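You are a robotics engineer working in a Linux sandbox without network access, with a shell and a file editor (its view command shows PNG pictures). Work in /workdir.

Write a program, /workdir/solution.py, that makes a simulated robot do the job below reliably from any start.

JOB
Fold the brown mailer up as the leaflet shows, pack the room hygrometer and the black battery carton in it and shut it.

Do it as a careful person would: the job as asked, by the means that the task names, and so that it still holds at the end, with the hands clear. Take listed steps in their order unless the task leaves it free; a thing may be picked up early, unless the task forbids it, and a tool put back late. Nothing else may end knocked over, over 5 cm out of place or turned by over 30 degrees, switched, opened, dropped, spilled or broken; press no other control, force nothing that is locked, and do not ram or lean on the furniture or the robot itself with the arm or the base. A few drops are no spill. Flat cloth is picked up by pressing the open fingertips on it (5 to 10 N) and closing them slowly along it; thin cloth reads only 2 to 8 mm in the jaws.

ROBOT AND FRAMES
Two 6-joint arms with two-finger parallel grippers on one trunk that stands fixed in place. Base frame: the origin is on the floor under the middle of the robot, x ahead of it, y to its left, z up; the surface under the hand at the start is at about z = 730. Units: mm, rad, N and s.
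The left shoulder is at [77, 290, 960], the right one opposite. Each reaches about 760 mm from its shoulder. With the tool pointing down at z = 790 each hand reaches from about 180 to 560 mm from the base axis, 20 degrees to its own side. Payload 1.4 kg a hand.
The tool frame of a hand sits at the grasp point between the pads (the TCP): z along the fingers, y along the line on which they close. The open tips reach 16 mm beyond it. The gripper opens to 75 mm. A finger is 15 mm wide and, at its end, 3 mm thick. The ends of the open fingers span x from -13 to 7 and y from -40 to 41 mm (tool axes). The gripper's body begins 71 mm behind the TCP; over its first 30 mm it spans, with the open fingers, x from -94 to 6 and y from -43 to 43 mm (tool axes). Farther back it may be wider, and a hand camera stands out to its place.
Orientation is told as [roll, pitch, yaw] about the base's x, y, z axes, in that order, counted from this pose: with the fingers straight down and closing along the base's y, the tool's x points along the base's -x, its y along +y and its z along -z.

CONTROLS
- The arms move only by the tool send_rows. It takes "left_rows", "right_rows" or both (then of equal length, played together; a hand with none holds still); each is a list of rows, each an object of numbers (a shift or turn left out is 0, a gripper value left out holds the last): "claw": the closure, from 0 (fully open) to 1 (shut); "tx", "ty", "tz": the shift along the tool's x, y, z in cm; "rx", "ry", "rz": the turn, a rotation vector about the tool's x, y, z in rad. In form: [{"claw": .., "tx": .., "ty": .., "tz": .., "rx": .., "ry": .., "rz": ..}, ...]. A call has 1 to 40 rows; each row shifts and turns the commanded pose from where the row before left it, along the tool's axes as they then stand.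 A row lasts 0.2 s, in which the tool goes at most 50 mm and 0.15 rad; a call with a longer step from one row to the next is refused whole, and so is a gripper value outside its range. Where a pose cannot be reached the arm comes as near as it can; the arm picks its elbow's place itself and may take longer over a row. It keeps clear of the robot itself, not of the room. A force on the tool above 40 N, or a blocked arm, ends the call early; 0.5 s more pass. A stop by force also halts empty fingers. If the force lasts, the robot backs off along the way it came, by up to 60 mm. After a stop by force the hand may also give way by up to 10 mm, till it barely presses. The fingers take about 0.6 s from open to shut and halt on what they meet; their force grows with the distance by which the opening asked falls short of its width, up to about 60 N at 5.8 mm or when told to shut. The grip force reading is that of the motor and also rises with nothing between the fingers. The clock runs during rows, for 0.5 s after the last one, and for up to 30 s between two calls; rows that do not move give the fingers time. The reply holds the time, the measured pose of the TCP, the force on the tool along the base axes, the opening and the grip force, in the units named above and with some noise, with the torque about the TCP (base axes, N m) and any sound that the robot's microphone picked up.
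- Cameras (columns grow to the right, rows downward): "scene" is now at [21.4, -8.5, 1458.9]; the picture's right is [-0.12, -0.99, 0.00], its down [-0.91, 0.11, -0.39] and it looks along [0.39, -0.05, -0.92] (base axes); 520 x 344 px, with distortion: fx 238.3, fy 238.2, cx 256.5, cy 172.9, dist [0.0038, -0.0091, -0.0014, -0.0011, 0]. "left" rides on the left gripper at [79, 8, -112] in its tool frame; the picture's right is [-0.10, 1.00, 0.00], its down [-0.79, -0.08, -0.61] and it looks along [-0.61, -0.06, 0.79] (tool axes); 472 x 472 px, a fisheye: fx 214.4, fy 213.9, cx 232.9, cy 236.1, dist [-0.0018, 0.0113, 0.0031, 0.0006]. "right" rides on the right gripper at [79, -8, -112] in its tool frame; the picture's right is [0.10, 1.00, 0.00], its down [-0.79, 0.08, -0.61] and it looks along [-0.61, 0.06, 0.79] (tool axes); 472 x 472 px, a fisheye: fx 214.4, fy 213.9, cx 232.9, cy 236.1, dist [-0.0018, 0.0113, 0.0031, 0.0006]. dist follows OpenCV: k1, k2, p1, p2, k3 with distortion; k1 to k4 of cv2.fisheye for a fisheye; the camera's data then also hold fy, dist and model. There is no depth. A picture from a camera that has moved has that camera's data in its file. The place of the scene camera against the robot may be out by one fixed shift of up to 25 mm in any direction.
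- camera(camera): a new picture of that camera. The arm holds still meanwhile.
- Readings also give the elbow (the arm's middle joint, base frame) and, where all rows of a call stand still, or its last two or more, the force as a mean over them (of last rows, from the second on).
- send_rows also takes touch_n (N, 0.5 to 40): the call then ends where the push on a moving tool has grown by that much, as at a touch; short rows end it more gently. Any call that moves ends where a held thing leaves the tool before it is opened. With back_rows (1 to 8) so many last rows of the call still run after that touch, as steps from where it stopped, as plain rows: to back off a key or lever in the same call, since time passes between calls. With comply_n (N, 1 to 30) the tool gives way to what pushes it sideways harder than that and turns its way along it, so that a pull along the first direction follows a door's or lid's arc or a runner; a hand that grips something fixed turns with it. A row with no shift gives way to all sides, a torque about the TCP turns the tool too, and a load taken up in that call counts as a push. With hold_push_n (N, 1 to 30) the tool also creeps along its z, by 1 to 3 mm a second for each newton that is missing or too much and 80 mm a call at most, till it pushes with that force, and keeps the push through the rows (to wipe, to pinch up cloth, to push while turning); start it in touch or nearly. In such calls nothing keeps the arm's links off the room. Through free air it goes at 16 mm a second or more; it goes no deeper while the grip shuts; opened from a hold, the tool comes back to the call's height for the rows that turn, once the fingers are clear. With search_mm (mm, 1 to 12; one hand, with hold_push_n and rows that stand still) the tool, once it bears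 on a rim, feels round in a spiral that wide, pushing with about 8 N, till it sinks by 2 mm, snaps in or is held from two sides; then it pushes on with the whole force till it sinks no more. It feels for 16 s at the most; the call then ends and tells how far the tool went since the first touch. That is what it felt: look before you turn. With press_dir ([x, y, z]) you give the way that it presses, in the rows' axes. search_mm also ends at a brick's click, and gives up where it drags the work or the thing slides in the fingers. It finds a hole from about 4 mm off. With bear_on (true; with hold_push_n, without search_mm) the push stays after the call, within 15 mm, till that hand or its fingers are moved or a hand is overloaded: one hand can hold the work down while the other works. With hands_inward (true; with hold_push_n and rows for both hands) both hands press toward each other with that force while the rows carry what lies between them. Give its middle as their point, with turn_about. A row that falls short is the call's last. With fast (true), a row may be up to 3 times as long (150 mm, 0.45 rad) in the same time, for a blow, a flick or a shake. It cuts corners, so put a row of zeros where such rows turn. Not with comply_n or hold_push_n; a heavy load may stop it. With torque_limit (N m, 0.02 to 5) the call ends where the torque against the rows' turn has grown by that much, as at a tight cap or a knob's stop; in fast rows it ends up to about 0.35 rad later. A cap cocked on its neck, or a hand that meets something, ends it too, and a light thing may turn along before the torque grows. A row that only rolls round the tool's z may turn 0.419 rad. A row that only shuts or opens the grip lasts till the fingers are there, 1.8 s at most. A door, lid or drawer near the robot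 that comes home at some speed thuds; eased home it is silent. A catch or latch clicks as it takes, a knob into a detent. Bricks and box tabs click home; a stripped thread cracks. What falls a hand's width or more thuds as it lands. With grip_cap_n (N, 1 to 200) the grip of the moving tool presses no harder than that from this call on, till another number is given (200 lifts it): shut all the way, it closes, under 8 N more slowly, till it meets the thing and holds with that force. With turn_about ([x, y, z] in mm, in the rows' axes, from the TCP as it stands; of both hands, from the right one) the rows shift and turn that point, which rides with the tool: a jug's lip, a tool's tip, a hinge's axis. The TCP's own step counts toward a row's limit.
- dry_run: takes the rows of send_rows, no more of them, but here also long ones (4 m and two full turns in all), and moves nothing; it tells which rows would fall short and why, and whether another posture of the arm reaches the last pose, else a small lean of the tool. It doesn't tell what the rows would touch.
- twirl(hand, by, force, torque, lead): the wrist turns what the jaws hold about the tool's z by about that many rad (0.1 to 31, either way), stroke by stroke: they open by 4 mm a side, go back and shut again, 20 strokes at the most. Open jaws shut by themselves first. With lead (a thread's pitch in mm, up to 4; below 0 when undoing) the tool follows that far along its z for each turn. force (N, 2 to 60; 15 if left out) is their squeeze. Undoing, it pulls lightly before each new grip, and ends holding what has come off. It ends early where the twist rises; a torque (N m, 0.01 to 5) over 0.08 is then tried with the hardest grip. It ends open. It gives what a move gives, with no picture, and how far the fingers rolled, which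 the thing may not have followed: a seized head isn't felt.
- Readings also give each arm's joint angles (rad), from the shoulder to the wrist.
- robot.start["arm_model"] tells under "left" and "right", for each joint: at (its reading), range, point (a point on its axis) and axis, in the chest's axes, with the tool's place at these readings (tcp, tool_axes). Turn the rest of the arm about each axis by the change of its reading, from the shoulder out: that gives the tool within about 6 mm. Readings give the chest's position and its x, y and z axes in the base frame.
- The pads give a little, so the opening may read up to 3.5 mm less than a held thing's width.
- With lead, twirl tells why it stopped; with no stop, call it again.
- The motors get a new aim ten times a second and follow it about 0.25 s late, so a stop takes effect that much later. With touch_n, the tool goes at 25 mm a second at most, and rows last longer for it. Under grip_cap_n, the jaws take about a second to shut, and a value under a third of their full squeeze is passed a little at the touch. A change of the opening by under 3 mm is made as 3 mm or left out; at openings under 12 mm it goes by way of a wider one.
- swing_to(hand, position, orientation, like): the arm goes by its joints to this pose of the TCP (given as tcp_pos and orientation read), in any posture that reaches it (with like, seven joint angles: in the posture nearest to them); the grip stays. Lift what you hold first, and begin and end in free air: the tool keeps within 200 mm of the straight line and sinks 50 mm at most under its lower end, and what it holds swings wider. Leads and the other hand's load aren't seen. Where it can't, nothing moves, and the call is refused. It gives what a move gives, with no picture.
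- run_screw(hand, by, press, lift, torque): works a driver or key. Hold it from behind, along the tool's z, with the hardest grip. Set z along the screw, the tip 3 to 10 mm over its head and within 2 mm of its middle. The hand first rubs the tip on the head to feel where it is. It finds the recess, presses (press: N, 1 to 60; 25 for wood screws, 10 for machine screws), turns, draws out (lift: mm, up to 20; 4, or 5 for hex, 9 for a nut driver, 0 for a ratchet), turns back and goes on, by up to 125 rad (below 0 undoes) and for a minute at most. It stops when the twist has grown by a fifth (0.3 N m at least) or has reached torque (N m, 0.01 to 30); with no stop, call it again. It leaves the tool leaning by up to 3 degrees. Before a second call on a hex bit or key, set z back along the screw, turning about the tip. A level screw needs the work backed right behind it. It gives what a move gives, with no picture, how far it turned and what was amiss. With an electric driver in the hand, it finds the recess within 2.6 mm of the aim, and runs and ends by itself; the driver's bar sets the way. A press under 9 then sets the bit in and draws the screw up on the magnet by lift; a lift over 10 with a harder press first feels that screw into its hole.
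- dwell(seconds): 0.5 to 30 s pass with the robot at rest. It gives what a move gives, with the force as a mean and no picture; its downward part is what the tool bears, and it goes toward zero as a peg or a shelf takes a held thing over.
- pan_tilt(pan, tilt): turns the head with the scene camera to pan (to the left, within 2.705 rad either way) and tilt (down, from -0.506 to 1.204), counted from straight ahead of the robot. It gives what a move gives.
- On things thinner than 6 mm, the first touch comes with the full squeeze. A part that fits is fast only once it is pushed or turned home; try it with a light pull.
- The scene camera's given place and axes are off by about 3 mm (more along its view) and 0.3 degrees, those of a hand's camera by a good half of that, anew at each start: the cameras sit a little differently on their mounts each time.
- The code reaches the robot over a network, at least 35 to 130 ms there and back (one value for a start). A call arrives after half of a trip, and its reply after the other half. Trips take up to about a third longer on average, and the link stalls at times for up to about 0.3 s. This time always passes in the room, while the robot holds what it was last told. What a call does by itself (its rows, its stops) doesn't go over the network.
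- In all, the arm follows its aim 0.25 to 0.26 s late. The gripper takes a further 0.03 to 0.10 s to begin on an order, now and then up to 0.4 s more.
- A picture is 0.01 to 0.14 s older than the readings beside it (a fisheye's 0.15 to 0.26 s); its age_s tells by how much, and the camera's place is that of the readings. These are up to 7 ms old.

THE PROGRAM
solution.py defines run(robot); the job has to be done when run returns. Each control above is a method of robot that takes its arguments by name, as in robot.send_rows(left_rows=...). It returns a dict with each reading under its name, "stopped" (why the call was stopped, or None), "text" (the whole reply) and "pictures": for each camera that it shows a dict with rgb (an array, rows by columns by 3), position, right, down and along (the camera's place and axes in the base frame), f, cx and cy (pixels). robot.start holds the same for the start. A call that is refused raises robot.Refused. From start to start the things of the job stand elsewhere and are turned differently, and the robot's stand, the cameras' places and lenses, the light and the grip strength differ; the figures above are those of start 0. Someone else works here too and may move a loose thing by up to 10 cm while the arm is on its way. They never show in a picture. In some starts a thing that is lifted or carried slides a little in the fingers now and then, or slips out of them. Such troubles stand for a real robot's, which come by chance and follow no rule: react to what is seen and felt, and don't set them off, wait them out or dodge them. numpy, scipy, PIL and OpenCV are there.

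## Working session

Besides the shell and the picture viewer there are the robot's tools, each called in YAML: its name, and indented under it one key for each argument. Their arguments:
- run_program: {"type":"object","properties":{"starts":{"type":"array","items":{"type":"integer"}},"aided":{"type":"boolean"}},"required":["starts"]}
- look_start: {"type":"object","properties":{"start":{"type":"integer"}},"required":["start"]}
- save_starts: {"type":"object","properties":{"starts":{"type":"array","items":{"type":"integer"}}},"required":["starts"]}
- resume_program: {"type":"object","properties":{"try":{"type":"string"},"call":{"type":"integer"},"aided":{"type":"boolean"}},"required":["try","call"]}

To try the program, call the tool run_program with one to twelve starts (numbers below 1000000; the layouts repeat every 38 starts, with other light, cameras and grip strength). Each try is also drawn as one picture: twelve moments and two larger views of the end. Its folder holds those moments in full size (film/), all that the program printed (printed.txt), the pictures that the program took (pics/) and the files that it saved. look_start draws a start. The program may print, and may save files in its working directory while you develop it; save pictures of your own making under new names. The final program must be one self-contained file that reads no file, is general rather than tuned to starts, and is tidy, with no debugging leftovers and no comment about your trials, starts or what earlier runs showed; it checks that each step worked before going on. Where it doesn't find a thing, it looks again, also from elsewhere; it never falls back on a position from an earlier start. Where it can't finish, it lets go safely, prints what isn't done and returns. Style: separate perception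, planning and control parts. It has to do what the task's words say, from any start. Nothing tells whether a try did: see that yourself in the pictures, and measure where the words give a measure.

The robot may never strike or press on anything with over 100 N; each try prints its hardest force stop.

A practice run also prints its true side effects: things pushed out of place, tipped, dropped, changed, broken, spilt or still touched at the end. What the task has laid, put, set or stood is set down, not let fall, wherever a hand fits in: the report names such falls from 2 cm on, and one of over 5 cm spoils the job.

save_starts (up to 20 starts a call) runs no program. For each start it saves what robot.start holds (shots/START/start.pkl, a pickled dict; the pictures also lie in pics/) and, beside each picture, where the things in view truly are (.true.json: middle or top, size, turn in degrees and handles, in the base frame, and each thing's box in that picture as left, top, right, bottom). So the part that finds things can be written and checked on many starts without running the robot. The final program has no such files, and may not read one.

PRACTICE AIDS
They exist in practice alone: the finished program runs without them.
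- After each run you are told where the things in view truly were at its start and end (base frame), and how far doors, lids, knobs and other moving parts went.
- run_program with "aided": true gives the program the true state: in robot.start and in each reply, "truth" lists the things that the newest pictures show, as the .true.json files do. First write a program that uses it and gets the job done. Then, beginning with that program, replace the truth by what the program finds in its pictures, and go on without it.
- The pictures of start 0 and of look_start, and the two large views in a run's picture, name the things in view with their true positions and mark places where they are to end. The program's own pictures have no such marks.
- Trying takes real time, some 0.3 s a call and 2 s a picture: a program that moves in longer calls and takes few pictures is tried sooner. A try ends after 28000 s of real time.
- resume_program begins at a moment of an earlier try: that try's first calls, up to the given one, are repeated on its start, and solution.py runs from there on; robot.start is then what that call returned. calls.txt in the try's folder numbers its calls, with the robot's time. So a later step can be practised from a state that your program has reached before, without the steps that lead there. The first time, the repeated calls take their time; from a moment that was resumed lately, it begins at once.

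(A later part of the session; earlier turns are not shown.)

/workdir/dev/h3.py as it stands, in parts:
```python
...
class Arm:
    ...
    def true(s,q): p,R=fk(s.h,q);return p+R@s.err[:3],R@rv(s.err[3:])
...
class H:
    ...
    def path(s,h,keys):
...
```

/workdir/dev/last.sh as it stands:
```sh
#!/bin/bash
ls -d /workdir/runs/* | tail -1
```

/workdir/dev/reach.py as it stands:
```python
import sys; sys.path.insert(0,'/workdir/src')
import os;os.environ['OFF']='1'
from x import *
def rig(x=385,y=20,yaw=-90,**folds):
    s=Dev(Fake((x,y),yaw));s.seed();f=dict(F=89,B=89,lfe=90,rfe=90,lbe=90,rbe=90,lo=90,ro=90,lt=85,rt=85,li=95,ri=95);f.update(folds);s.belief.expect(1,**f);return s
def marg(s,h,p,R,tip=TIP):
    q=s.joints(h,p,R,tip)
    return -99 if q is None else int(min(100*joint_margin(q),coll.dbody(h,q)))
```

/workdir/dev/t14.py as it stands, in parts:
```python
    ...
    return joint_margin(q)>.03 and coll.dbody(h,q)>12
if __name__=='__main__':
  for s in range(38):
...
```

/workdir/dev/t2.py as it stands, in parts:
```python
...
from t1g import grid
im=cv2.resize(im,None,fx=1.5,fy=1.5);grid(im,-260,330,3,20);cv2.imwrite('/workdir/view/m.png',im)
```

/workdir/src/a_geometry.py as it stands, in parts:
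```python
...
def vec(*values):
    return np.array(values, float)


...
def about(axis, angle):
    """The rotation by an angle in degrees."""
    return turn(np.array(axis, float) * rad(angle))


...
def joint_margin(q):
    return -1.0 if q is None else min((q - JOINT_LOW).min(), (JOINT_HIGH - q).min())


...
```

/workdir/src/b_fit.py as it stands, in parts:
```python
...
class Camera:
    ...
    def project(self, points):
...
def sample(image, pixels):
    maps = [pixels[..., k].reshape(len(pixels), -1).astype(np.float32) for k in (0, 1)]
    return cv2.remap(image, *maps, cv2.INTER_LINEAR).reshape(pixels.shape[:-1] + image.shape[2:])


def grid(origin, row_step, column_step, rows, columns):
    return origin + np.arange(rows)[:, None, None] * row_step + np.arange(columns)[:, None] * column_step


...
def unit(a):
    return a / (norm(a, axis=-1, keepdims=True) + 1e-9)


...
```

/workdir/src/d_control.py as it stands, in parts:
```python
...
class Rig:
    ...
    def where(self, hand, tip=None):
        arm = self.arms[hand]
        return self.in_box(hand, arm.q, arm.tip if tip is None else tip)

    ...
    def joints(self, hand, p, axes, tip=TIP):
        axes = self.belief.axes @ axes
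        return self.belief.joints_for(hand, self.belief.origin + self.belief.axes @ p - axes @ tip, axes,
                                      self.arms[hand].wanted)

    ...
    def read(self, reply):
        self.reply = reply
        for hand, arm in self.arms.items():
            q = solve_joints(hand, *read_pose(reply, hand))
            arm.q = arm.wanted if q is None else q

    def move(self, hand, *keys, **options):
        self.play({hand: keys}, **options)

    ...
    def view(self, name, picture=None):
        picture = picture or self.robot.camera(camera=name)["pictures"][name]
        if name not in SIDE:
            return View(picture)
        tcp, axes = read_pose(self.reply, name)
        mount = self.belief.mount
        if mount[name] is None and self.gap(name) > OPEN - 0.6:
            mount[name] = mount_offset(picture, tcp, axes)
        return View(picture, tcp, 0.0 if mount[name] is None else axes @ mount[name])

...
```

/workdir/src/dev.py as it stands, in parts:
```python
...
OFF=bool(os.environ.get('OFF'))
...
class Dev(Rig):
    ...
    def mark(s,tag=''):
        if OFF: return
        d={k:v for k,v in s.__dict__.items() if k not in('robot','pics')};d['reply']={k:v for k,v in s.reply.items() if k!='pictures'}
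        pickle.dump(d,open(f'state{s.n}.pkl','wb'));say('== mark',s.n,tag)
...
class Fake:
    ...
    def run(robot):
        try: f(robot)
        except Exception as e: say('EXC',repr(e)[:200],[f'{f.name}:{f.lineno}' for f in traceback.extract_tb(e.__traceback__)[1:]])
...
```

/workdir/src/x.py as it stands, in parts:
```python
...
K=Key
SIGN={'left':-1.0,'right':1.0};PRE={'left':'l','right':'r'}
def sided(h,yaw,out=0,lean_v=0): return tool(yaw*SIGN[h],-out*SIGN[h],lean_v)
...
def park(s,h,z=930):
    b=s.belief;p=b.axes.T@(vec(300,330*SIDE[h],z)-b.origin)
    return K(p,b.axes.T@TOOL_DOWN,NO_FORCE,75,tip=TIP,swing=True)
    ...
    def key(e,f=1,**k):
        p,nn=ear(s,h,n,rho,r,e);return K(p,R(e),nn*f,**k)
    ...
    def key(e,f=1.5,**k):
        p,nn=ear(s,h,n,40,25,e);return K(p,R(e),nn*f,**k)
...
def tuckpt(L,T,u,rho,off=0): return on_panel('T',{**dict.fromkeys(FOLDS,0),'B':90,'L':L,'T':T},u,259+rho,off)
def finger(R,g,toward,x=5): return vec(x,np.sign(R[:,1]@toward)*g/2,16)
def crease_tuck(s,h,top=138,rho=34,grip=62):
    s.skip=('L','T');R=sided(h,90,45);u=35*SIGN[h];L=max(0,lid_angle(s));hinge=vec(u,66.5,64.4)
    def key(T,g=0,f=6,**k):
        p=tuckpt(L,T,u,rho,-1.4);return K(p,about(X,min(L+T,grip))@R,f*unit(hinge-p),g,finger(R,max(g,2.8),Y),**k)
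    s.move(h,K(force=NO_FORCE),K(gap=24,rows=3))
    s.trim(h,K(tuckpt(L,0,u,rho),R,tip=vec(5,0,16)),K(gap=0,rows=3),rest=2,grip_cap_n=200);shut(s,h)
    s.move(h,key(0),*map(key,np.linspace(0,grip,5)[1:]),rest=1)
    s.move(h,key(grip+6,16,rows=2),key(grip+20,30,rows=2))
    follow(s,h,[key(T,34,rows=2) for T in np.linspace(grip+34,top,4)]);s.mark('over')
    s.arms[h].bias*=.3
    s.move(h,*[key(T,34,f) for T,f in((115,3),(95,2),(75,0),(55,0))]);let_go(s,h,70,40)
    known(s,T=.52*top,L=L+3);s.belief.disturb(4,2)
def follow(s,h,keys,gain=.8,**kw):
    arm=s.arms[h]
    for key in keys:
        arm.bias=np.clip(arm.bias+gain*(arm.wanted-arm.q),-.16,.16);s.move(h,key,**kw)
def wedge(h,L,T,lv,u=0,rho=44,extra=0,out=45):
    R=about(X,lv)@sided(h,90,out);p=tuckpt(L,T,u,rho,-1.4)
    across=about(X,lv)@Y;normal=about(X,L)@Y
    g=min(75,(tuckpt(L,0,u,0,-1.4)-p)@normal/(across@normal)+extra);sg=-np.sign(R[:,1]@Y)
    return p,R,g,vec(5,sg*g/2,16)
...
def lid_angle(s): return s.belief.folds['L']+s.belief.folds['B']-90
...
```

View /workdir/runs/070_start24/film.png

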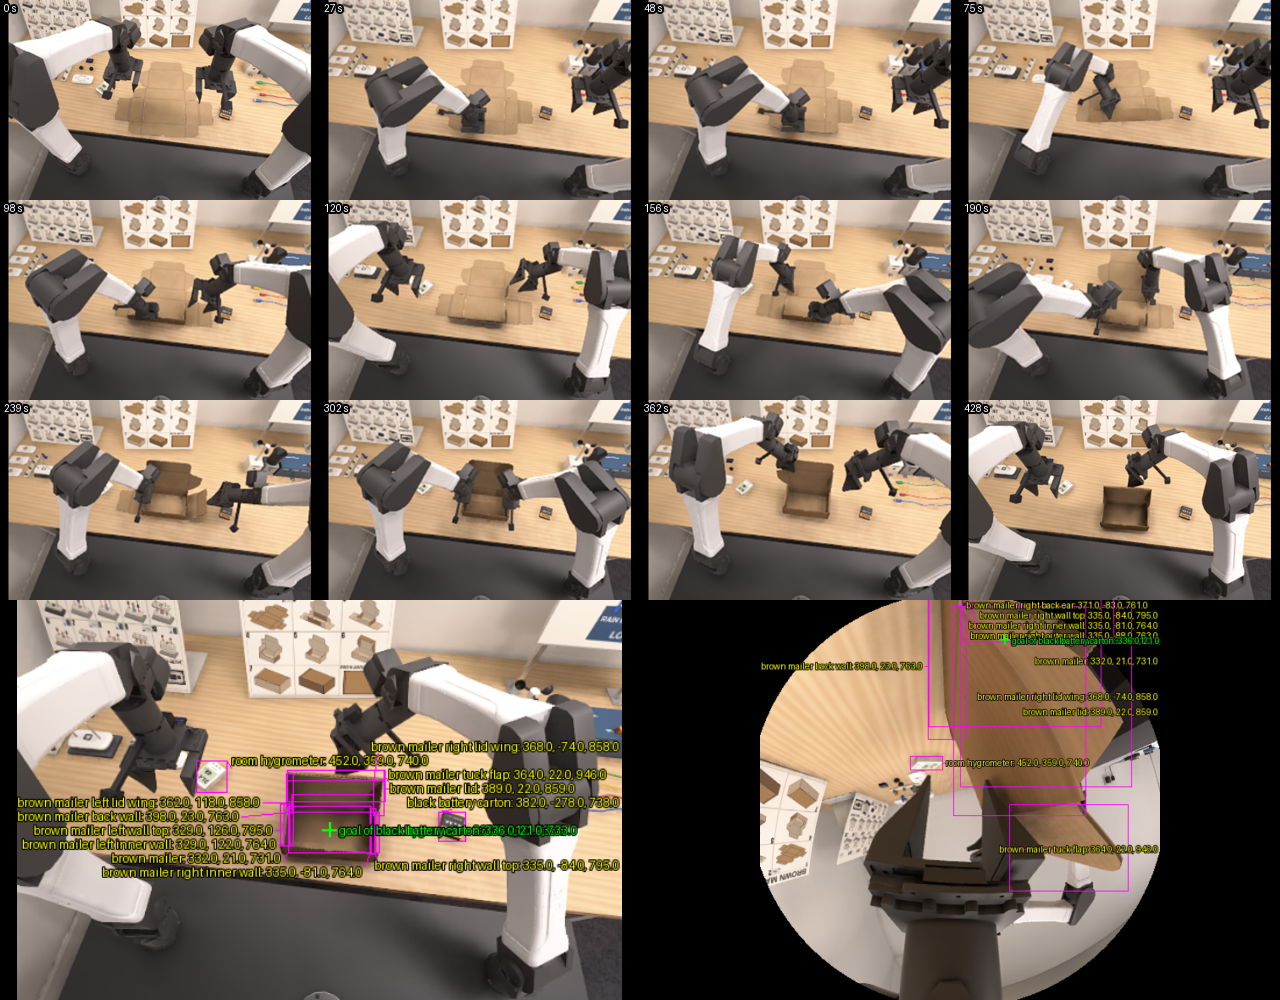

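```bash
cd /workdir; cat > dev/t21.py <<'E'
import sys;sys.path.insert(0,'/workdir/dev')
from reach import *
h='right'
for (x,y,yaw) in ((392,25,-90),(430,25,-90),(460,25,-90),(430,-40,-90),(430,80,-90),(400,0,-110),(400,0,-125),(430,0,-110),(430,-40,-110),(430,-60,-120)):
    s=rig(x,y,yaw,lw=92,rw=92);o=''
    for out in (0,20,35,45,55,65,75,85):
        R=sided(h,90,out);A=[a for a in range(0,171,4)];m=[marg(s,h,tuckpt(0,a,55,30),about(X,a)@R,vec(5,0,16)) for a in A]
        top=next((a-4 for a,k in zip(A,m) if k<4),170);q=s.joints(h,tuckpt(0,top+4,55,30),about(X,top+4)@R,vec(5,0,16))
        why='-' if q is None else 'c' if joint_margin(q)>.04 else str(np.minimum(q-JOINT_LOW,JOINT_HIGH-q).argmin()+1)
        o+=f' {out}:{top}/{why}'
    print(x,y,yaw,o)
E
python3 dev/t21.py
```

```text
392 25 -90  0:-4/- 20:84/4 35:84/4 45:80/4 55:80/4 65:80/4 75:80/4 85:84/4
430 25 -90  0:-4/- 20:-4/- 35:84/4 45:84/4 55:84/4 65:84/4 75:88/4 85:92/4
460 25 -90  0:-4/- 20:-4/- 35:-4/- 45:88/4 55:88/4 65:88/4 75:92/4 85:100/4
430 -40 -90  0:-4/- 20:-4/4 35:84/4 45:80/4 55:80/4 65:84/4 75:84/4 85:88/4
430 80 -90  0:-4/- 20:-4/- 35:-4/- 45:88/4 55:88/4 65:88/4 75:92/4 85:100/4
400 0 -110  0:-4/- 20:88/4 35:84/4 45:80/4 55:80/4 65:76/4 75:72/4 85:64/4
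400 0 -125  0:-4/4 20:88/4 35:88/4 45:84/4 55:80/4 65:76/4 75:72/4 85:60/4
430 0 -110  0:-4/- 20:88/4 35:84/4 45:84/4 55:80/4 65:80/4 75:76/4 85:72/4
430 -40 -110  0:-4/- 20:88/4 35:84/4 45:80/4 55:80/4 65:76/4 75:76/4 85:72/4
430 -60 -120  0:-4/4 20:88/4 35:84/4 45:80/4 55:76/4 65:76/4 75:72/4 85:64/4
```

```bash
cd /workdir; python3 - <<'E'
s=open('src/x.py').read()
s=s.replace("def crease_tuck(s,h,top=138,rho=34,grip=62):","def crease_tuck(s,h,top=150,rho=36,grip=78):")
s=s.replace("R=sided(h,90,45);u=35*SIGN[h];L=max(0,lid_angle(s));hinge=vec(u,66.5,64.4)","R=sided(h,90,40);u=30*SIGN[h];L=0;hinge=vec(u,74,64.4)")
s=s.replace("def key(T,g=0,f=6,**k):","def key(T,g=0,f=8,**k):")
s=s.replace("""    s.move(h,key(grip+6,16,rows=2),key(grip+20,30,rows=2))
    follow(s,h,[key(T,34,rows=2) for T in np.linspace(grip+34,top,4)]);s.mark('over')""","""    s.move(h,key(grip+10,16,rows=2),key(grip+22,26,rows=2))
    follow(s,h,[key(T,32,rows=2) for T in np.linspace(grip+34,top,4)]);s.mark('over')""")
s=s.replace("((115,3),(95,2),(75,0),(55,0))","((125,3),(105,2),(85,0),(68,0))")
s=s.replace("def wedge(h,L,T,lv,u=0,rho=44,","def wedge(h,L,T,lv,u=0,rho=40,")
open('src/x.py','w').write(s)
E
OFF=1 python3 -c "import solution,dev;solution.run(None)"
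```

```text
EXC Trouble('the right hand cannot reach [ 30.  41. 168.]') ['run:7', 'crease_tuck:212', 'follow:219', 'move:160', 'play:84', 'play:120', 'plan:108', 'reach:98']
```

resume_program:
  try: "065_start24"
  call: 192
  aided: true

```text
start 24: the program ran to its end; ended at 409 s after 7 calls; force stops 0; side effects: pk box flap is still touched; picture: runs/071_start24/film.png
truly, at the start (base frame, mm): brown mailer middle [359.0, 28.0, 731.0], turned -87.0 degrees; room hygrometer middle [452.0, 359.0, 740.0], turned 58.0 degrees; brown mailer inside top [363.0, 28.0, 733.0], turned -87.0 degrees; black battery carton middle [382.0, -278.0, 738.0], turned 76.0 degrees; brown mailer left wall top middle [348.0, 202.0, 731.0], turned to 0.0 degrees (shut 90.0, open 0.0); brown mailer left outer wall middle [351.0, 167.0, 731.0], turned to 0.0 degrees (shut 90.0, open 0.0); brown mailer left inner wall middle [346.0, 236.0, 731.0], turned to 0.0 degrees (shut 90.0, open 0.0); brown mailer left front ear middle [254.0, 156.0, 731.0], turned to -0.0 degrees (shut 90.0, open 0.0); brown mailer left back ear middle [447.0, 168.0, 731.0], turned to 0.0 degrees (shut 90.0, open 0.0); brown mailer right front ear middle [270.0, -113.0, 731.0], turned to -0.0 degrees (shut 90.0, open 0.0); brown mailer right wall top middle [369.0, -147.0, 731.0], turned to 0.0 degrees (shut 90.0, open 0.0); brown mailer right outer wall middle [367.0, -112.0, 731.0], turned to 0.0 degrees (shut 90.0, open 0.0); brown mailer right inner wall middle [371.0, -181.0, 731.0], turned to 0.0 degrees (shut 90.0, open 0.0); brown mailer right back ear middle [463.0, -101.0, 731.0], turned to 0.0 degrees (shut 90.0, open 0.0); brown mailer front wall middle [261.0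, 22.0, 731.0], turned to 0.0 degrees (shut 90.0, open 0.0); brown mailer back wall middle [457.0, 34.0, 731.0], turned to -0.0 degrees (shut 90.0, open 0.0)
truly, at the end (base frame, mm): brown mailer middle [396.0, 17.0, 733.0], turned -90.0 degrees; room hygrometer middle [452.0, 359.0, 740.0], turned 58.0 degrees; brown mailer inside top [400.0, 17.0, 734.0], turned -90.0 degrees; black battery carton middle [382.0, -278.0, 738.0], turned 76.0 degrees; brown mailer tuck flap middle [431.0, 17.0, 910.0], turned to 116.2 degrees (shut 90.0, open 0.0); brown mailer lid middle [459.0, 17.0, 859.0], turned to 4.3 degrees (shut 90.0, open 0.0); brown mailer right lid wing middle [436.0, -79.0, 860.0], turned to 92.0 degrees (shut 90.0, open 0.0); brown mailer right wall top middle [398.0, -89.0, 796.0], turned to 82.4 degrees (shut 90.0, open 0.0); brown mailer left lid wing middle [435.0, 113.0, 860.0], turned to 92.3 degrees (shut 90.0, open 0.0); brown mailer right inner wall middle [397.0, -85.0, 766.0], turned to 96.9 degrees (shut 90.0, open 0.0); brown mailer back wall middle [463.0, 17.0, 763.0], turned to 90.4 degrees (shut 90.0, open 0.0); brown mailer right outer wall middle [397.0, -92.0, 765.0], turned to 89.6 degrees (shut 90.0, open 0.0); brown mailer right front ear middle [360.0, -89.0, 764.0], turned to 89.6 degrees (shut 90.0, open 0.0); brown mailer front wall middle [330.0, 16.0, 766.0], turned to 89.4 degrees (shut 90.0, open 0.0); brown mailer left wall top middle [396.0, 122.0, 796.0], turned to 82.6 degrees (shut 90.0, open 0.0); brown mailer left inner wall middle [396.0, 118.0, 766.0], turned to 96.7 degrees (shut 90.0, open 0.0)
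truly, parts that move: brown mailer left wall top turns from 90 (shut) to 0 (open) degrees: 0 at the start, 0 to 82.6 on the way, 82.6 at the end; brown mailer left outer wall turns from 90 (shut) to 0 (open) degrees: 0 at the start, 0 to 89.6 on the way, 89.6 at the end; brown mailer left inner wall turns from 90 (shut) to 0 (open) degrees: 0 at the start, 0 to 96.7 on the way, 96.7 at the end; brown mailer left front ear turns from 90 (shut) to 0 (open) degrees: -0 at the start, -0 to -0 on the way, -0 at the end; brown mailer left back ear turns from 90 (shut) to 0 (open) degrees: 0 at the start, 0 to 0 on the way, 0 at the end; brown mailer right front ear turns from 90 (shut) to 0 (open) degrees: -0 at the start, -0 to 89.6 on the way, 89.6 at the end; brown mailer right wall top turns from 90 (shut) to 0 (open) degrees: 0 at the start, 0 to 82.4 on the way, 82.4 at the end; brown mailer right outer wall turns from 90 (shut) to 0 (open) degrees: 0 at the start, 0 to 89.6 on the way, 89.6 at the end
```

```bash
cd /workdir; cat $(sh dev/last.sh)/log.txt | cut -c1-190
```

```text
193 run:6 l -308,-96,200 e-1,1,-0 F-1,2,1 g75 box-1,10,2,y-2   
194 crease_tu:208 r 72,69,177 e0,3,1 F0,1,-2 g24 box-1,10,1,y-2   
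195 crease_tu:209 r 30,65,230 e0,-2,-0 F2,-4,0 g2/58 box2,7,2,y0   
196 crease_tu:210 r 31,28,193 e1,-4,-9 F-1,-1,6 g2/58 box3,7,4,y1,t2 L=6 T=74  
197 crease_tu:211 r 33,29,187 e3,-2,-2 F0,-1,8 g26/3 box3,7,2,y1 L=5 T=81  
198 follow:219 r 32,36,182 e2,3,0 F1,-2,8 g32/3 box3,7,4,y1,t2 L=4 T=94  
199 follow:219 r 32,37,171 e2,1,-4 F1,-2,8 g32/3 box3,7,3,y1,t1 T=116  
EXC Trouble('the right hand cannot reach [ 30.  41. 168.]') ['run:7', 'crease_tuck:212', 'follow:219', 'move:160', 'play:84', 'play:120', 'plan:108', 'reach:98']
```

```bash
cd /workdir; python3 - <<'E'
s=open('src/x.py').read()
s=s.replace("about(X,min(L+T,grip))@R,f*unit(hinge-p)","about(X,np.interp(T,(0,grip,grip+10,top),(0,grip,grip-2,grip-20)))@R,f*unit(hinge-p)")
open('src/x.py','w').write(s)
E
OFF=1 python3 -c "import solution,dev;solution.run(None)"
```

```text
follow:219 PANEL 4 body T 0,-32,126
```

resume_program:
  try: "065_start24"
  call: 192
  aided: true

```text
start 24: the program ran to its end; ended at 439 s after 27 calls; force stops 0; side effects: pk box lid is still touched; pk box flap is still touched; picture: runs/072_start24/film.png
truly, at the start (base frame, mm): brown mailer middle [359.0, 28.0, 731.0], turned -87.0 degrees; room hygrometer middle [452.0, 359.0, 740.0], turned 58.0 degrees; brown mailer inside top [363.0, 28.0, 733.0], turned -87.0 degrees; black battery carton middle [382.0, -278.0, 738.0], turned 76.0 degrees; brown mailer left wall top middle [348.0, 202.0, 731.0], turned to 0.0 degrees (shut 90.0, open 0.0); brown mailer left outer wall middle [351.0, 167.0, 731.0], turned to 0.0 degrees (shut 90.0, open 0.0); brown mailer left inner wall middle [346.0, 236.0, 731.0], turned to 0.0 degrees (shut 90.0, open 0.0); brown mailer left front ear middle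 [254.0, 156.0, 731.0], turned to -0.0 degrees (shut 90.0, open 0.0); brown mailer left back ear middle [447.0, 168.0, 731.0], turned to 0.0 degrees (shut 90.0, open 0.0); brown mailer right front ear middle [270.0, -113.0, 731.0], turned to -0.0 degrees (shut 90.0, open 0.0); brown mailer right wall top middle [369.0, -147.0, 731.0], turned to 0.0 degrees (shut 90.0, open 0.0); brown mailer right outer wall middle [367.0, -112.0, 731.0], turned to 0.0 degrees (shut 90.0, open 0.0); brown mailer right inner wall middle [371.0, -181.0, 731.0], turned to 0.0 degrees (shut 90.0, open 0.0); brown mailer right back ear middle [463.0, -101.0, 731.0], turned to 0.0 degrees (shut 90.0, open 0.0); brown mailer front wall middle [261.0, 22.0, 731.0], turned to 0.0 degrees (shut 90.0, open 0.0); brown mailer back wall middle [457.0, 34.0, 731.0], turned to -0.0 degrees (shut 90.0, open 0.0)
truly, at the end (base frame, mm): brown mailer middle [419.0, 8.0, 731.0], turned -89.0 degrees; room hygrometer middle [452.0, 359.0, 740.0], turned 58.0 degrees; brown mailer inside top [423.0, 9.0, 733.0], turned -89.0 degrees; black battery carton middle [382.0, -278.0, 738.0], turned 76.0 degrees; brown mailer tuck flap middle [357.0, 7.0, 804.0], turned to 101.8 degrees (shut 90.0, open 0.0); brown mailer front wall middle [352.0, 7.0, 763.0], turned to 89.5 degrees (shut 90.0, open 0.0); brown mailer lid middle [422.0, 9.0, 814.0], turned to 71.8 degrees (shut 90.0, open 0.0); brown mailer left lid wing middle [411.0, 104.0, 791.0], turned to 92.2 degrees (shut 90.0, open 0.0); brown mailer right lid wing middle [415.0, -88.0, 791.0], turned to 91.9 degrees (shut 90.0, open 0.0); brown mailer left wall top middle [416.0, 114.0, 795.0], turned to 82.6 degrees (shut 90.0, open 0.0); brown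 mailer right front ear middle [384.0, -97.0, 762.0], turned to 89.6 degrees (shut 90.0, open 0.0); brown mailer left inner wall middle [416.0, 110.0, 764.0], turned to 96.7 degrees (shut 90.0, open 0.0); brown mailer right wall top middle [421.0, -97.0, 795.0], turned to 82.4 degrees (shut 90.0, open 0.0); brown mailer left outer wall middle [416.0, 117.0, 763.0], turned to 89.6 degrees (shut 90.0, open 0.0); brown mailer right inner wall middle [421.0, -93.0, 764.0], turned to 96.9 degrees (shut 90.0, open 0.0); brown mailer back wall middle [484.0, 10.0, 763.0], turned to 91.2 degrees (shut 90.0, open 0.0)
truly, parts that move: brown mailer left wall top turns from 90 (shut) to 0 (open) degrees: 0 at the start, 0 to 82.6 on the way, 82.6 at the end; brown mailer left outer wall turns from 90 (shut) to 0 (open) degrees: 0 at the start, 0 to 89.6 on the way, 89.6 at the end; brown mailer left inner wall turns from 90 (shut) to 0 (open) degrees: 0 at the start, 0 to 96.7 on the way, 96.7 at the end; brown mailer left front ear turns from 90 (shut) to 0 (open) degrees: -0 at the start, -0 to -0 on the way, -0 at the end; brown mailer left back ear turns from 90 (shut) to 0 (open) degrees: 0 at the start, 0 to 0 on the way, 0 at the end; brown mailer right front ear turns from 90 (shut) to 0 (open) degrees: -0 at the start, -0 to 89.6 on the way, 89.6 at the end; brown mailer right wall top turns from 90 (shut) to 0 (open) degrees: 0 at the start, 0 to 82.4 on the way, 82.4 at the end; brown mailer right outer wall turns from 90 (shut) to 0 (open) degrees: 0 at the start, 0 to 89.6 on the way, 89.6 at the end
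```

```bash
cd /workdir; cat $(sh dev/last.sh)/log.txt | cut -c1-190
```

```text
193 run:6 l -308,-96,200 e-1,1,-0 F-1,2,1 g75 box-1,10,2,y-2   
194 crease_tu:208 r 72,69,177 e0,3,1 F0,1,-2 g24 box-1,10,1,y-2   
195 crease_tu:209 r 30,65,230 e0,-2,-0 F2,-4,0 g2/58 box2,7,2,y0   
196 crease_tu:210 r 31,28,193 e1,-4,-9 F-1,-1,6 g2/58 box3,7,4,y1,t2 L=6 T=74  
197 crease_tu:211 r 33,33,192 e3,2,3 F2,-2,5 g26/3 box3,7,3,y1,t1 L=5 T=76  
198 follow:219 r 32,34,189 e2,2,7 F0,-2,4 g32/3 box3,7,3,y1,t1 L=4 T=84  
199 follow:219 r 36,29,150 e6,-7,-24 r-4,-3,0 F0,0,1 g32 box3,9,16,y1,t12 L=1 T=87  
200 follow:219 r 44,27,129 e14,-14,-39 r-6,-5,0 F1,-1,-1 g32 box3,5,1,y1 T=60  
201 follow:219 r 34,44,150 e4,-4,-13 r-2,-1,-0 F-1,-1,-3 g32 box3,5,1,y1   
== mark 201 over
202 crease_tu:214 r 24,35,226 e-6,1,17 r2,2,1 F0,0,-2 g35 box10,17,1,y4 L=0 T=49  
203 let_go:114 r 73,-14,244 e-2,2,15 r2,2,-0 F-1,2,-1 g75 box10,17,1,y4   
== mark 203 creased
204 fold_tuck:234 r 1,39,246 e1,0,-1 F3,-5,-2 g75 box10,17,1,y4   
205 LOOK r q0.57 c5 n29 tip -5,28,246 box4,7,1,y4  L~-1(-0) T~47(49)
206 fold_tuck:235 r 6,28,208 e6,-10,-13 r-3,-2,-0 F0,-1,2 g75 box7,10,1,y4 L=2 T=71  
207 follow:219 r 0,31,208 e0,5,-4 F-2,4,2 g67 box7,10,1,y4 L=4 T=69  
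208 follow:219 r -1,19,204 e-1,1,2 F1,-1,2 g67 box7,10,1,y4 B=91 L=6 T=72  
209 follow:219 r -1,13,193 e-1,0,3 F0,0,3 g64 box7,10,1,y4 L=7 T=85  
210 follow:219 r -2,9,183 e-2,-1,4 F2,-5,1 g57 box7,10,1,y4 L=6 T=98  
211 follow:219 r -2,12,174 e-2,0,5 F0,0,5 g48 box7,10,1,y4 L=9 T=107  
212 follow:219 r -2,15,170 e-2,3,3 F-3,4,4 g41 box7,9,1,y4 F=90 L=10 T=116  
== mark 212 wedge
213 follow:219 r -1,-1,166 e-1,3,9 F0,4,2 g41 box9,3,1,y4 L=13  
214 follow:219 r -4,-16,155 e-4,3,13 F-1,3,4 g41 box5,0,1,y4 L=20 T=117  
215 follow:219 r -5,-29,140 e-5,3,13 r1,2,-0 F0,2,3 g41 box5,0,1,y4 L=29 T=118  
216 follow:219 r -5,-38,122 e-5,4,14 r1,2,0 F0,1,3 g41 box5,2,1,y4 L=39 T=120  
217 follow:219 r -6,-47,96 e-6,0,7 F0,0,4 g41/2 box4,8,1,y3 L=54 T=116  
218 follow:219 r -6,-48,80 e-6,1,5 F0,-1,4 g41/2 box4,13,1,y3 L=62 T=112  
219 follow:219 r -3,-50,63 e-3,0,2 F0,-1,2 g41 box6,20,1,y2 L=72 T=102  
== mark 219 in
```

```bash
cd /workdir; cat >> src/x.py <<'E'
def push_home(s,h):
    R=s.aim(h)[1];g=s.gap(h);p=s.where(h,finger(R,g,UP))[0];R1=sided(h,90,20,8)
    s.move(h,K(p,R,-UP*3,g,finger(R,g,UP),rows=1),K(p,R1,-UP*4,75,finger(R,75,UP),rows=6))
    for z,f in ((85,4),(75,5),(66,6),(66,12)): s.move(h,K(vec(p[0],p[1]-4,z),force=-UP*f),rest=2)
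    s.move(h,K(force=NO_FORCE),K(vec(p[0],p[1],170)),rest=3)
E
cat > solution.py <<'E'
import sys; sys.path.insert(0,'/workdir/src')
from x import *
@guard
def run(robot):
    s=Dev(robot,(72,219))
    push_home(s,'right')
    s.move('right',park(s,'right'))
    if not OFF: s.read(robot.dwell(seconds=20))
E
OFF=1 python3 -c "import solution,dev;solution.run(None)"
```

```text
(no output)
```

resume_program:
  try: "072_start24"
  call: 219
  aided: true

```text
start 24: the program ran to its end; ended at 473 s after 8 calls; force stops 0; side effects: none; picture: runs/073_start24/film.png
truly, at the start (base frame, mm): brown mailer middle [359.0, 28.0, 731.0], turned -87.0 degrees; room hygrometer middle [452.0, 359.0, 740.0], turned 58.0 degrees; brown mailer inside top [363.0, 28.0, 733.0], turned -87.0 degrees; black battery carton middle [382.0, -278.0, 738.0], turned 76.0 degrees; brown mailer left wall top middle [348.0, 202.0, 731.0], turned to 0.0 degrees (shut 90.0, open 0.0); brown mailer left outer wall middle [351.0, 167.0, 731.0], turned to 0.0 degrees (shut 90.0, open 0.0); brown mailer left inner wall middle [346.0, 236.0, 731.0], turned to 0.0 degrees (shut 90.0, open 0.0); brown mailer left front ear middle [254.0, 156.0, 731.0], turned to -0.0 degrees (shut 90.0, open 0.0); brown mailer left back ear middle [447.0, 168.0, 731.0], turned to 0.0 degrees (shut 90.0, open 0.0); brown mailer right front ear middle [270.0, -113.0, 731.0], turned to -0.0 degrees (shut 90.0, open 0.0); brown mailer right wall top middle [369.0, -147.0, 731.0], turned to 0.0 degrees (shut 90.0, open 0.0); brown mailer right outer wall middle [367.0, -112.0, 731.0], turned to 0.0 degrees (shut 90.0, open 0.0); brown mailer right inner wall middle [371.0, -181.0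, 731.0], turned to 0.0 degrees (shut 90.0, open 0.0); brown mailer right back ear middle [463.0, -101.0, 731.0], turned to 0.0 degrees (shut 90.0, open 0.0); brown mailer front wall middle [261.0, 22.0, 731.0], turned to 0.0 degrees (shut 90.0, open 0.0); brown mailer back wall middle [457.0, 34.0, 731.0], turned to -0.0 degrees (shut 90.0, open 0.0)
truly, at the end (base frame, mm): brown mailer middle [410.0, 0.0, 731.0], turned -88.0 degrees; room hygrometer middle [452.0, 359.0, 740.0], turned 58.0 degrees; brown mailer inside top [414.0, 0.0, 733.0], turned -88.0 degrees; black battery carton middle [382.0, -278.0, 738.0], turned 76.0 degrees; brown mailer left wall top middle [407.0, 105.0, 795.0], turned to 82.6 degrees (shut 90.0, open 0.0); brown mailer right wall top middle [412.0, -105.0, 795.0], turned to 82.4 degrees (shut 90.0, open 0.0); brown mailer right front ear middle [375.0, -106.0, 762.0], turned to 89.6 degrees (shut 90.0, open 0.0); brown mailer left outer wall middle [407.0, 108.0, 763.0], turned to 89.6 degrees (shut 90.0, open 0.0); brown mailer left inner wall middle [407.0, 101.0, 764.0], turned to 96.6 degrees (shut 90.0, open 0.0); brown mailer right outer wall middle [412.0, -108.0, 763.0], turned to 89.6 degrees (shut 90.0, open 0.0); brown mailer left lid wing middle [407.0, 96.0, 769.0], turned to 92.1 degrees (shut 90.0, open 0.0); brown mailer right inner wall middle [412.0, -101.0, 764.0], turned to 96.9 degrees (shut 90.0, open 0.0); brown mailer right lid wing middle [412.0, -96.0, 769.0], turned to 91.9 degrees (shut 90.0, open 0.0); shield roof middle [495.0, 498.0, 738.0], turned -90.0 degrees; red plug middle [513.0, -478.0, 736.0], turned 0.0 degrees; thumb nut middle [568.0, 470.0, 737.0], turned -90.0 degrees
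truly, parts that move: brown mailer left wall top turns from 90 (shut) to 0 (open) degrees: 0 at the start, 0 to 82.6 on the way, 82.6 at the end; brown mailer left outer wall turns from 90 (shut) to 0 (open) degrees: 0 at the start, 0 to 89.6 on the way, 89.6 at the end; brown mailer left inner wall turns from 90 (shut) to 0 (open) degrees: 0 at the start, 0 to 96.7 on the way, 96.6 at the end; brown mailer left front ear turns from 90 (shut) to 0 (open) degrees: -0 at the start, -0 to -0 on the way, -0 at the end; brown mailer left back ear turns from 90 (shut) to 0 (open) degrees: 0 at the start, 0 to 0 on the way, 0 at the end; brown mailer right front ear turns from 90 (shut) to 0 (open) degrees: -0 at the start, -0 to 89.6 on the way, 89.6 at the end; brown mailer right wall top turns from 90 (shut) to 0 (open) degrees: 0 at the start, 0 to 82.4 on the way, 82.4 at the end; brown mailer right outer wall turns from 90 (shut) to 0 (open) degrees: 0 at the start, 0 to 89.6 on the way, 89.6 at the end
```

```bash
cd /workdir; cat $(sh dev/last.sh)/log.txt | cut -c1-190
```

```text
220 push_home:244 r -2,-22,87 e1,1,-6 F1,-2,2 g75 box8,15,1,y2 L=75 T=101  
221 push_home:245 r 2,-29,76 e5,-2,-9 F0,0,2 g75 box12,12,2,y2 L=82 T=97  
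222 push_home:245 r 4,-32,61 e7,-5,-14 r-1,-2,-0 F0,1,4 g75 box14,11,1,y3 F=89 L=90 T=90  
223 push_home:245 r 4,-33,58 e7,-6,-8 F1,0,7 g75 box14,11,1,y3 L=91 T=89  
224 push_home:245 r 4,-35,56 e7,-8,-10 r-2,-1,-0 F1,-1,15 g75 box14,11,1,y3   
225 push_home:246 r -5,-19,172 e-1,3,2 F-1,0,-1 g75 box14,12,1,y3   
226 run:7 r 347,-91,201 e0,-2,0 F0,3,0 g75 box14,12,1,y3   
226 run:7 r 348,-92,200 e0,-3,0 F0,2,1 g75 box14,12,1,y3   
```

View /workdir/runs/073_start24/film.png

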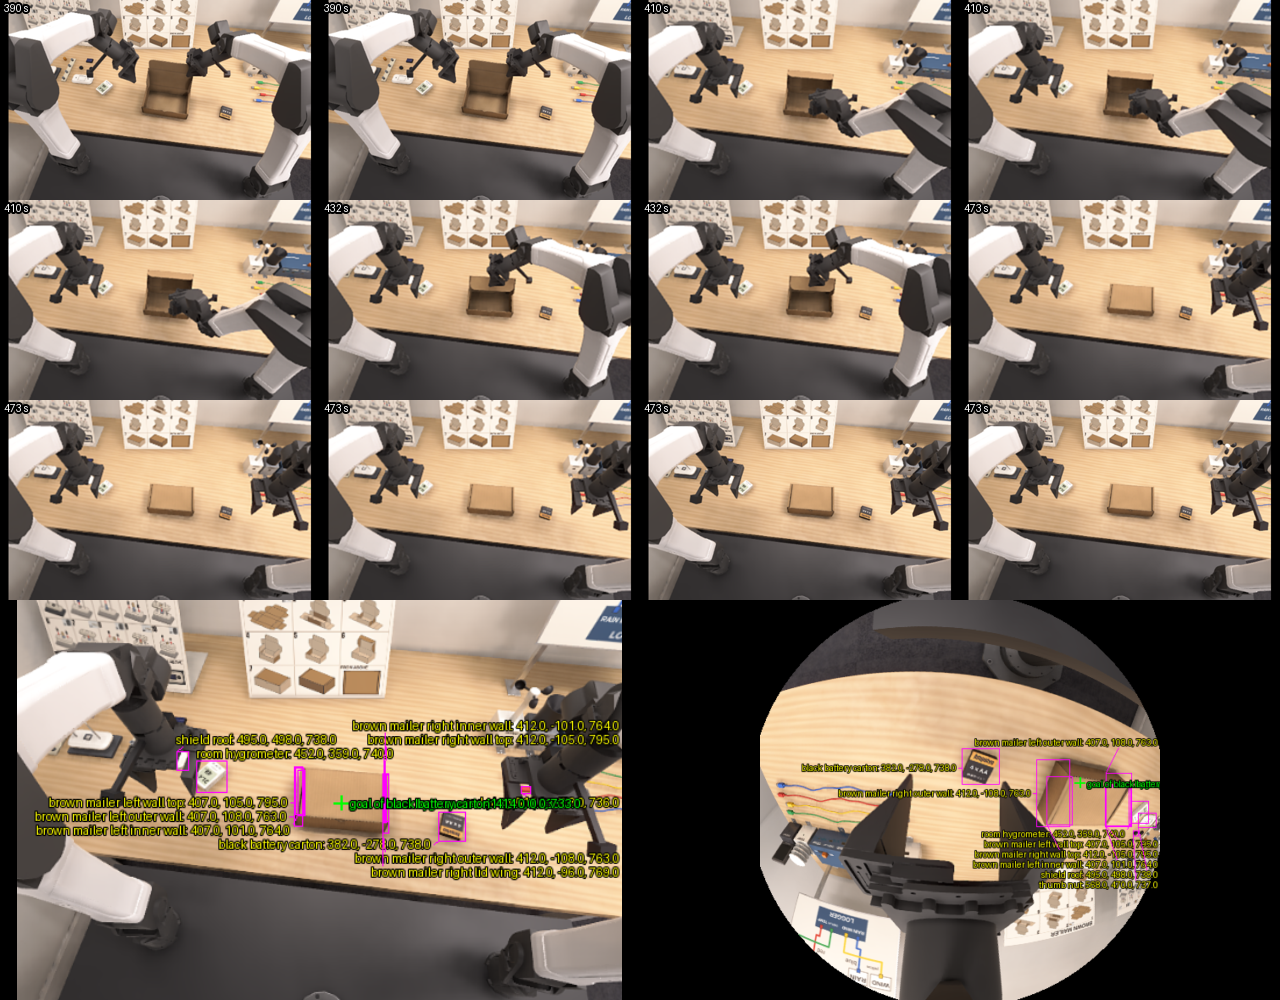

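```bash
cd /workdir; ls shots/0 shots/0/pics; python3 - <<'E'
import json,glob
t=json.load(open(sorted(glob.glob('/workdir/shots/0/pics/*scene*.true.json'))[0]))
t=t if isinstance(t,list) else t.get('things',t)
for x in t:
    if 'now' not in x: print(x)
E
cat > dev/top.py <<'E'
import sys,glob,json,pickle;sys.path.insert(0,'/workdir/src')
from b_fit import *
def load(n):
    st=pickle.load(open(f'/workdir/shots/{n}/start.pkl','rb'));T={}
    for f in glob.glob(f'/workdir/shots/{n}/pics/*.true.json'):
        t=json.load(open(f));t=t if isinstance(t,list) else t['things']
        T.update({x['name']:x for x in t})
    return st,T
def top(pic,z=730,x0=800,y0=650,nx=360,ny=650,c=2):
    return sample(pic['rgb'],Camera(pic).project(grid(vec(x0,y0,z),-c*X,-c*Y,nx,ny)))
if __name__=='__main__':
    ims=[]
    for n in map(int,sys.argv[1:]):
        st,T=load(n);im=np.ascontiguousarray(top(st['pictures']['scene'])[...,::-1]);cv2.putText(im,str(n),(4,350),0,.8,(0,0,255),2);ims.append(cv2.resize(im,None,fx=.7,fy=.7,interpolation=cv2.INTER_AREA))
    cv2.imwrite('/workdir/view/m.png',np.vstack([np.hstack(ims[i:i+3]) for i in range(0,len(ims),3)]))
E
python3 dev/top.py 0 1 2 3 4 5 6 7 8 9 10 11 12 13 14
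```

```text
shots/0:
pics
start.pkl

shots/0/pics:
000_left.json
000_left.png
000_left.true.json
000_right.json
000_right.png
000_right.true.json
000_scene.json
000_scene.png
000_scene.true.json
{'name': 'brown mailer', 'centre': [339.0, -16.0, 731.0], 'size': [216.0, 133.0, 3.0], 'yaw': -112.0, 'tilt': 0, 'foot_top_z': [730.0, 733.0], 'box': [214, 148, 287, 200]}
{'name': 'room hygrometer', 'centre': [310.0, 317.0, 740.0], 'size': [54.0, 78.0, 20.0], 'yaw': 104.0, 'tilt': 0, 'foot_top_z': [730.0, 750.0], 'box': [137, 178, 160, 206]}
{'name': 'brown mailer inside', 'top': [343.0, -17.0, 733.0], 'size': [172.0, 106.0], 'yaw': -112.0}
{'name': 'black battery carton', 'centre': [350.0, -377.0, 738.0], 'size': [52.0, 60.0, 17.0], 'yaw': -1.0, 'tilt': 0, 'foot_top_z': [730.0, 747.0], 'box': [344, 149, 367, 166]}
```

View /workdir/view/m.png

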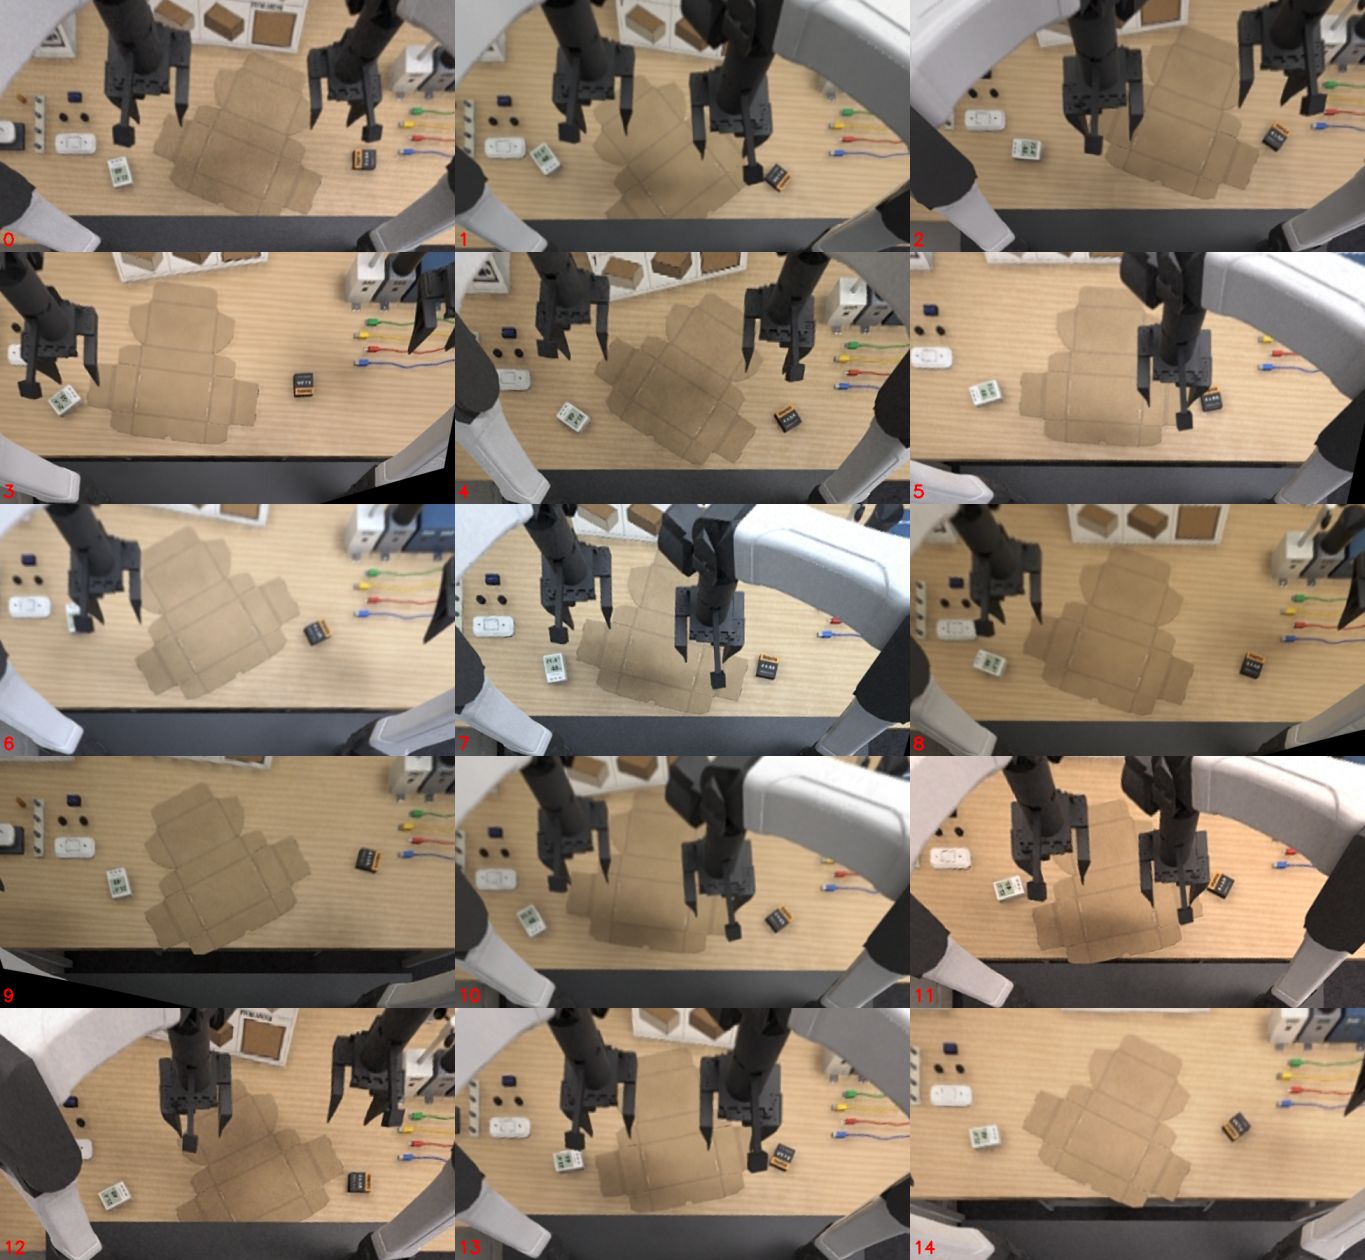

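```bash
cd /workdir; sed -i 's/fx=.7,fy=.7/fx=.55,fy=.55/; s/ims\[i:i+3\]) for i in range(0,len(ims),3)/ims[i:i+4]) for i in range(0,len(ims),4)/' dev/top.py; python3 dev/top.py 15 16 17 18 19 20 21 22 23 24 25 26 27 28 29 30 31 32 33 34 35 36 37 0; python3 - <<'E'
import sys;sys.path.insert(0,'/workdir/dev')
from top import *
for n in range(38):
    st,T=load(n);o=f'{n}'
    for k in ('brown mailer','room hygrometer','black battery carton'):
        t=T.get(k);o+=' | '+('?' if not t else f"{t['centre'][0]:.0f},{t['centre'][1]:.0f},{t['yaw']:.0f}")
    print(o,'|',*(np.round(st[h+'_tcp_pos']).astype(int) for h in SIDE),np.round(st['head pan, tilt'],2))
E
```

```text
0 | 339,-16,-112 | 310,317,104 | 350,-377,-1 | [ 304  140 1010] [ 338 -203  941] [-0.13  1.17]
1 | 306,-10,-52 | 357,378,-55 | 303,-278,141 | [303 134 992] [258 -86 995] [0.09 1.19]
2 | 386,-88,-110 | 356,325,175 | 393,-377,-125 | [266  53 998] [ 329 -217  996] [-0.08  1.1 ]
3 | 384,139,-97 | 361,440,38 | 409,-230,93 | [313 300 942] [ 384 -432  942] [0.3  1.02]
4 | 387,26,-123 | 334,314,144 | 332,-293,-59 | [383 198 942] [ 356 -166  942] [-0.05  1.12]
5 | 383,107,-93 | 391,439,-163 | 382,-193,-78 | [208 515 979] [269 -43 965] [0.17 1.11]
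6 | 414,13,-60 | 458,406,98 | 421,-272,-153 | [339 204 942] [ 275 -447  982] [0.05 1.1 ]
7 | 352,66,-104 | 322,367,-81 | 330,-233,-102 | [336 205 940] [268 -41 941] [0.14 1.09]
8 | 367,66,-108 | 346,400,159 | 346,-344,-109 | [360 234 941] [ 352 -482  941] [0.29 0.97]
9 | 417,10,-63 | 437,317,103 | 505,-390,166 | [330 522 944] [ 260 -466 1011] [-0.22  0.92]
10 | 380,104,-97 | 322,440,-59 | 334,-258,-141 | [331 213 941] [267 -48 941] [0.16 1.14]
11 | 341,68,-78 | 403,375,16 | 416,-227,-27 | [293 161 985] [269 -46 941] [0.24 1.13]
12 | 281,-85,-64 | 260,321,28 | 302,-367,179 | [325  61 944] [ 356 -241  941] [-0.12  1.19]
13 | 353,7,-78 | 344,325,10 | 358,-284,66 | [299 147 971] [ 255  -90 1011] [0.15 1.16]
14 | 406,105,-116 | 423,446,10 | 456,-260,38 | [218 507 964] [ 369 -456  941] [-0.04  1.2 ]
15 | 338,69,-101 | 265,370,85 | 359,-254,-44 | [346 190 967] [ 317 -101  942] [0.25 1.1 ]
16 | 425,52,161 | 396,329,-5 | 415,-328,134 | [307 129 981] [ 255  -88 1011] [0.05 1.09]
17 | 390,-73,-78 | 378,293,-157 | 416,-388,34 | [325  83 941] [ 336 -206  941] [-0.06  1.1 ]
18 | 357,118,-110 | 358,457,-158 | 449,-223,-90 | [330 298 963] [ 267  -56 1002] [0.26 1.03]
19 | 435,-72,-106 | 457,234,-85 | 439,-444,-17 | [267  43 943] [ 339 -267  981] [-0.25  1.07]
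20 | 414,-91,-73 | 514,261,60 | 493,-397,-121 | [285 422 966] [ 232 -500  984] [-0.04  1.16]
21 | 281,-18,-118 | 272,274,-126 | 278,-413,78 | [324  66 943] [ 291 -161  984] [-0.27  1.23]
22 | 399,198,-60 | 385,477,33 | 356,-237,122 | [298 261 940] [ 396 -403  932] [0.07 1.1 ]
23 | 355,-6,-119 | 314,364,46 | 340,-296,10 | [353 177 942] [ 302 -140  983] [0.18 1.17]
24 | 359,28,-87 | 452,359,58 | 382,-278,76 | [344 196 940] [ 309 -126  969] [0.12 1.09]
25 | 310,91,-112 | 346,425,-19 | 397,-221,-36 | [360 322 940] [268 -20 942] [0.29 1.04]
26 | 314,4,-67 | 316,338,-164 | 366,-301,16 | [310 117 942] [ 311 -116  942] [-0.03  1.18]
27 | 376,4,-113 | 303,449,-52 | 409,-296,21 | [ 279  183 1021] [ 316 -100  966] [0.19 1.13]
28 | 311,97,-64 | 346,437,12 | 358,-261,92 | [298 258 996] [326 -69 941] [0.23 1.17]
29 | 273,132,-64 | 280,402,-145 | 270,-261,-8 | [288 319 996] [268 -28 942] [0.12 1.23]
30 | 407,-16,-51 | 432,295,19 | 509,-361,-121 | [ 261   85 1013] [ 256 -474 1016] [0.03 1.1 ]
31 | 296,30,-127 | 257,360,21 | 348,-300,-68 | [298 150 978] [ 310 -111  943] [0.03 1.21]
32 | 403,-67,-103 | 456,305,-108 | 478,-382,-84 | [280 434 969] [ 242 -488 1004] [-0.23  1.2 ]
33 | 316,45,-85 | 335,432,-175 | 345,-243,-122 | [332 212 941] [268 -34 942] [0.28 1.13]
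34 | 369,-147,-55 | 363,228,160 | 391,-428,140 | [272  10 943] [ 200 -522  984] [-0.09  1.08]
35 | 422,-53,-117 | 514,362,-80 | 462,-300,-104 | [360 163 942] [ 316 -537  943] [0.06 1.  ]
36 | 454,24,-136 | 491,297,-106 | 458,-345,143 | [260 464 963] [ 266 -463 1008] [0.05 1.14]
37 | 362,122,-57 | 358,413,78 | 365,-259,132 | [298 260 967] [326 -71 941] [0.14 1.14]
```

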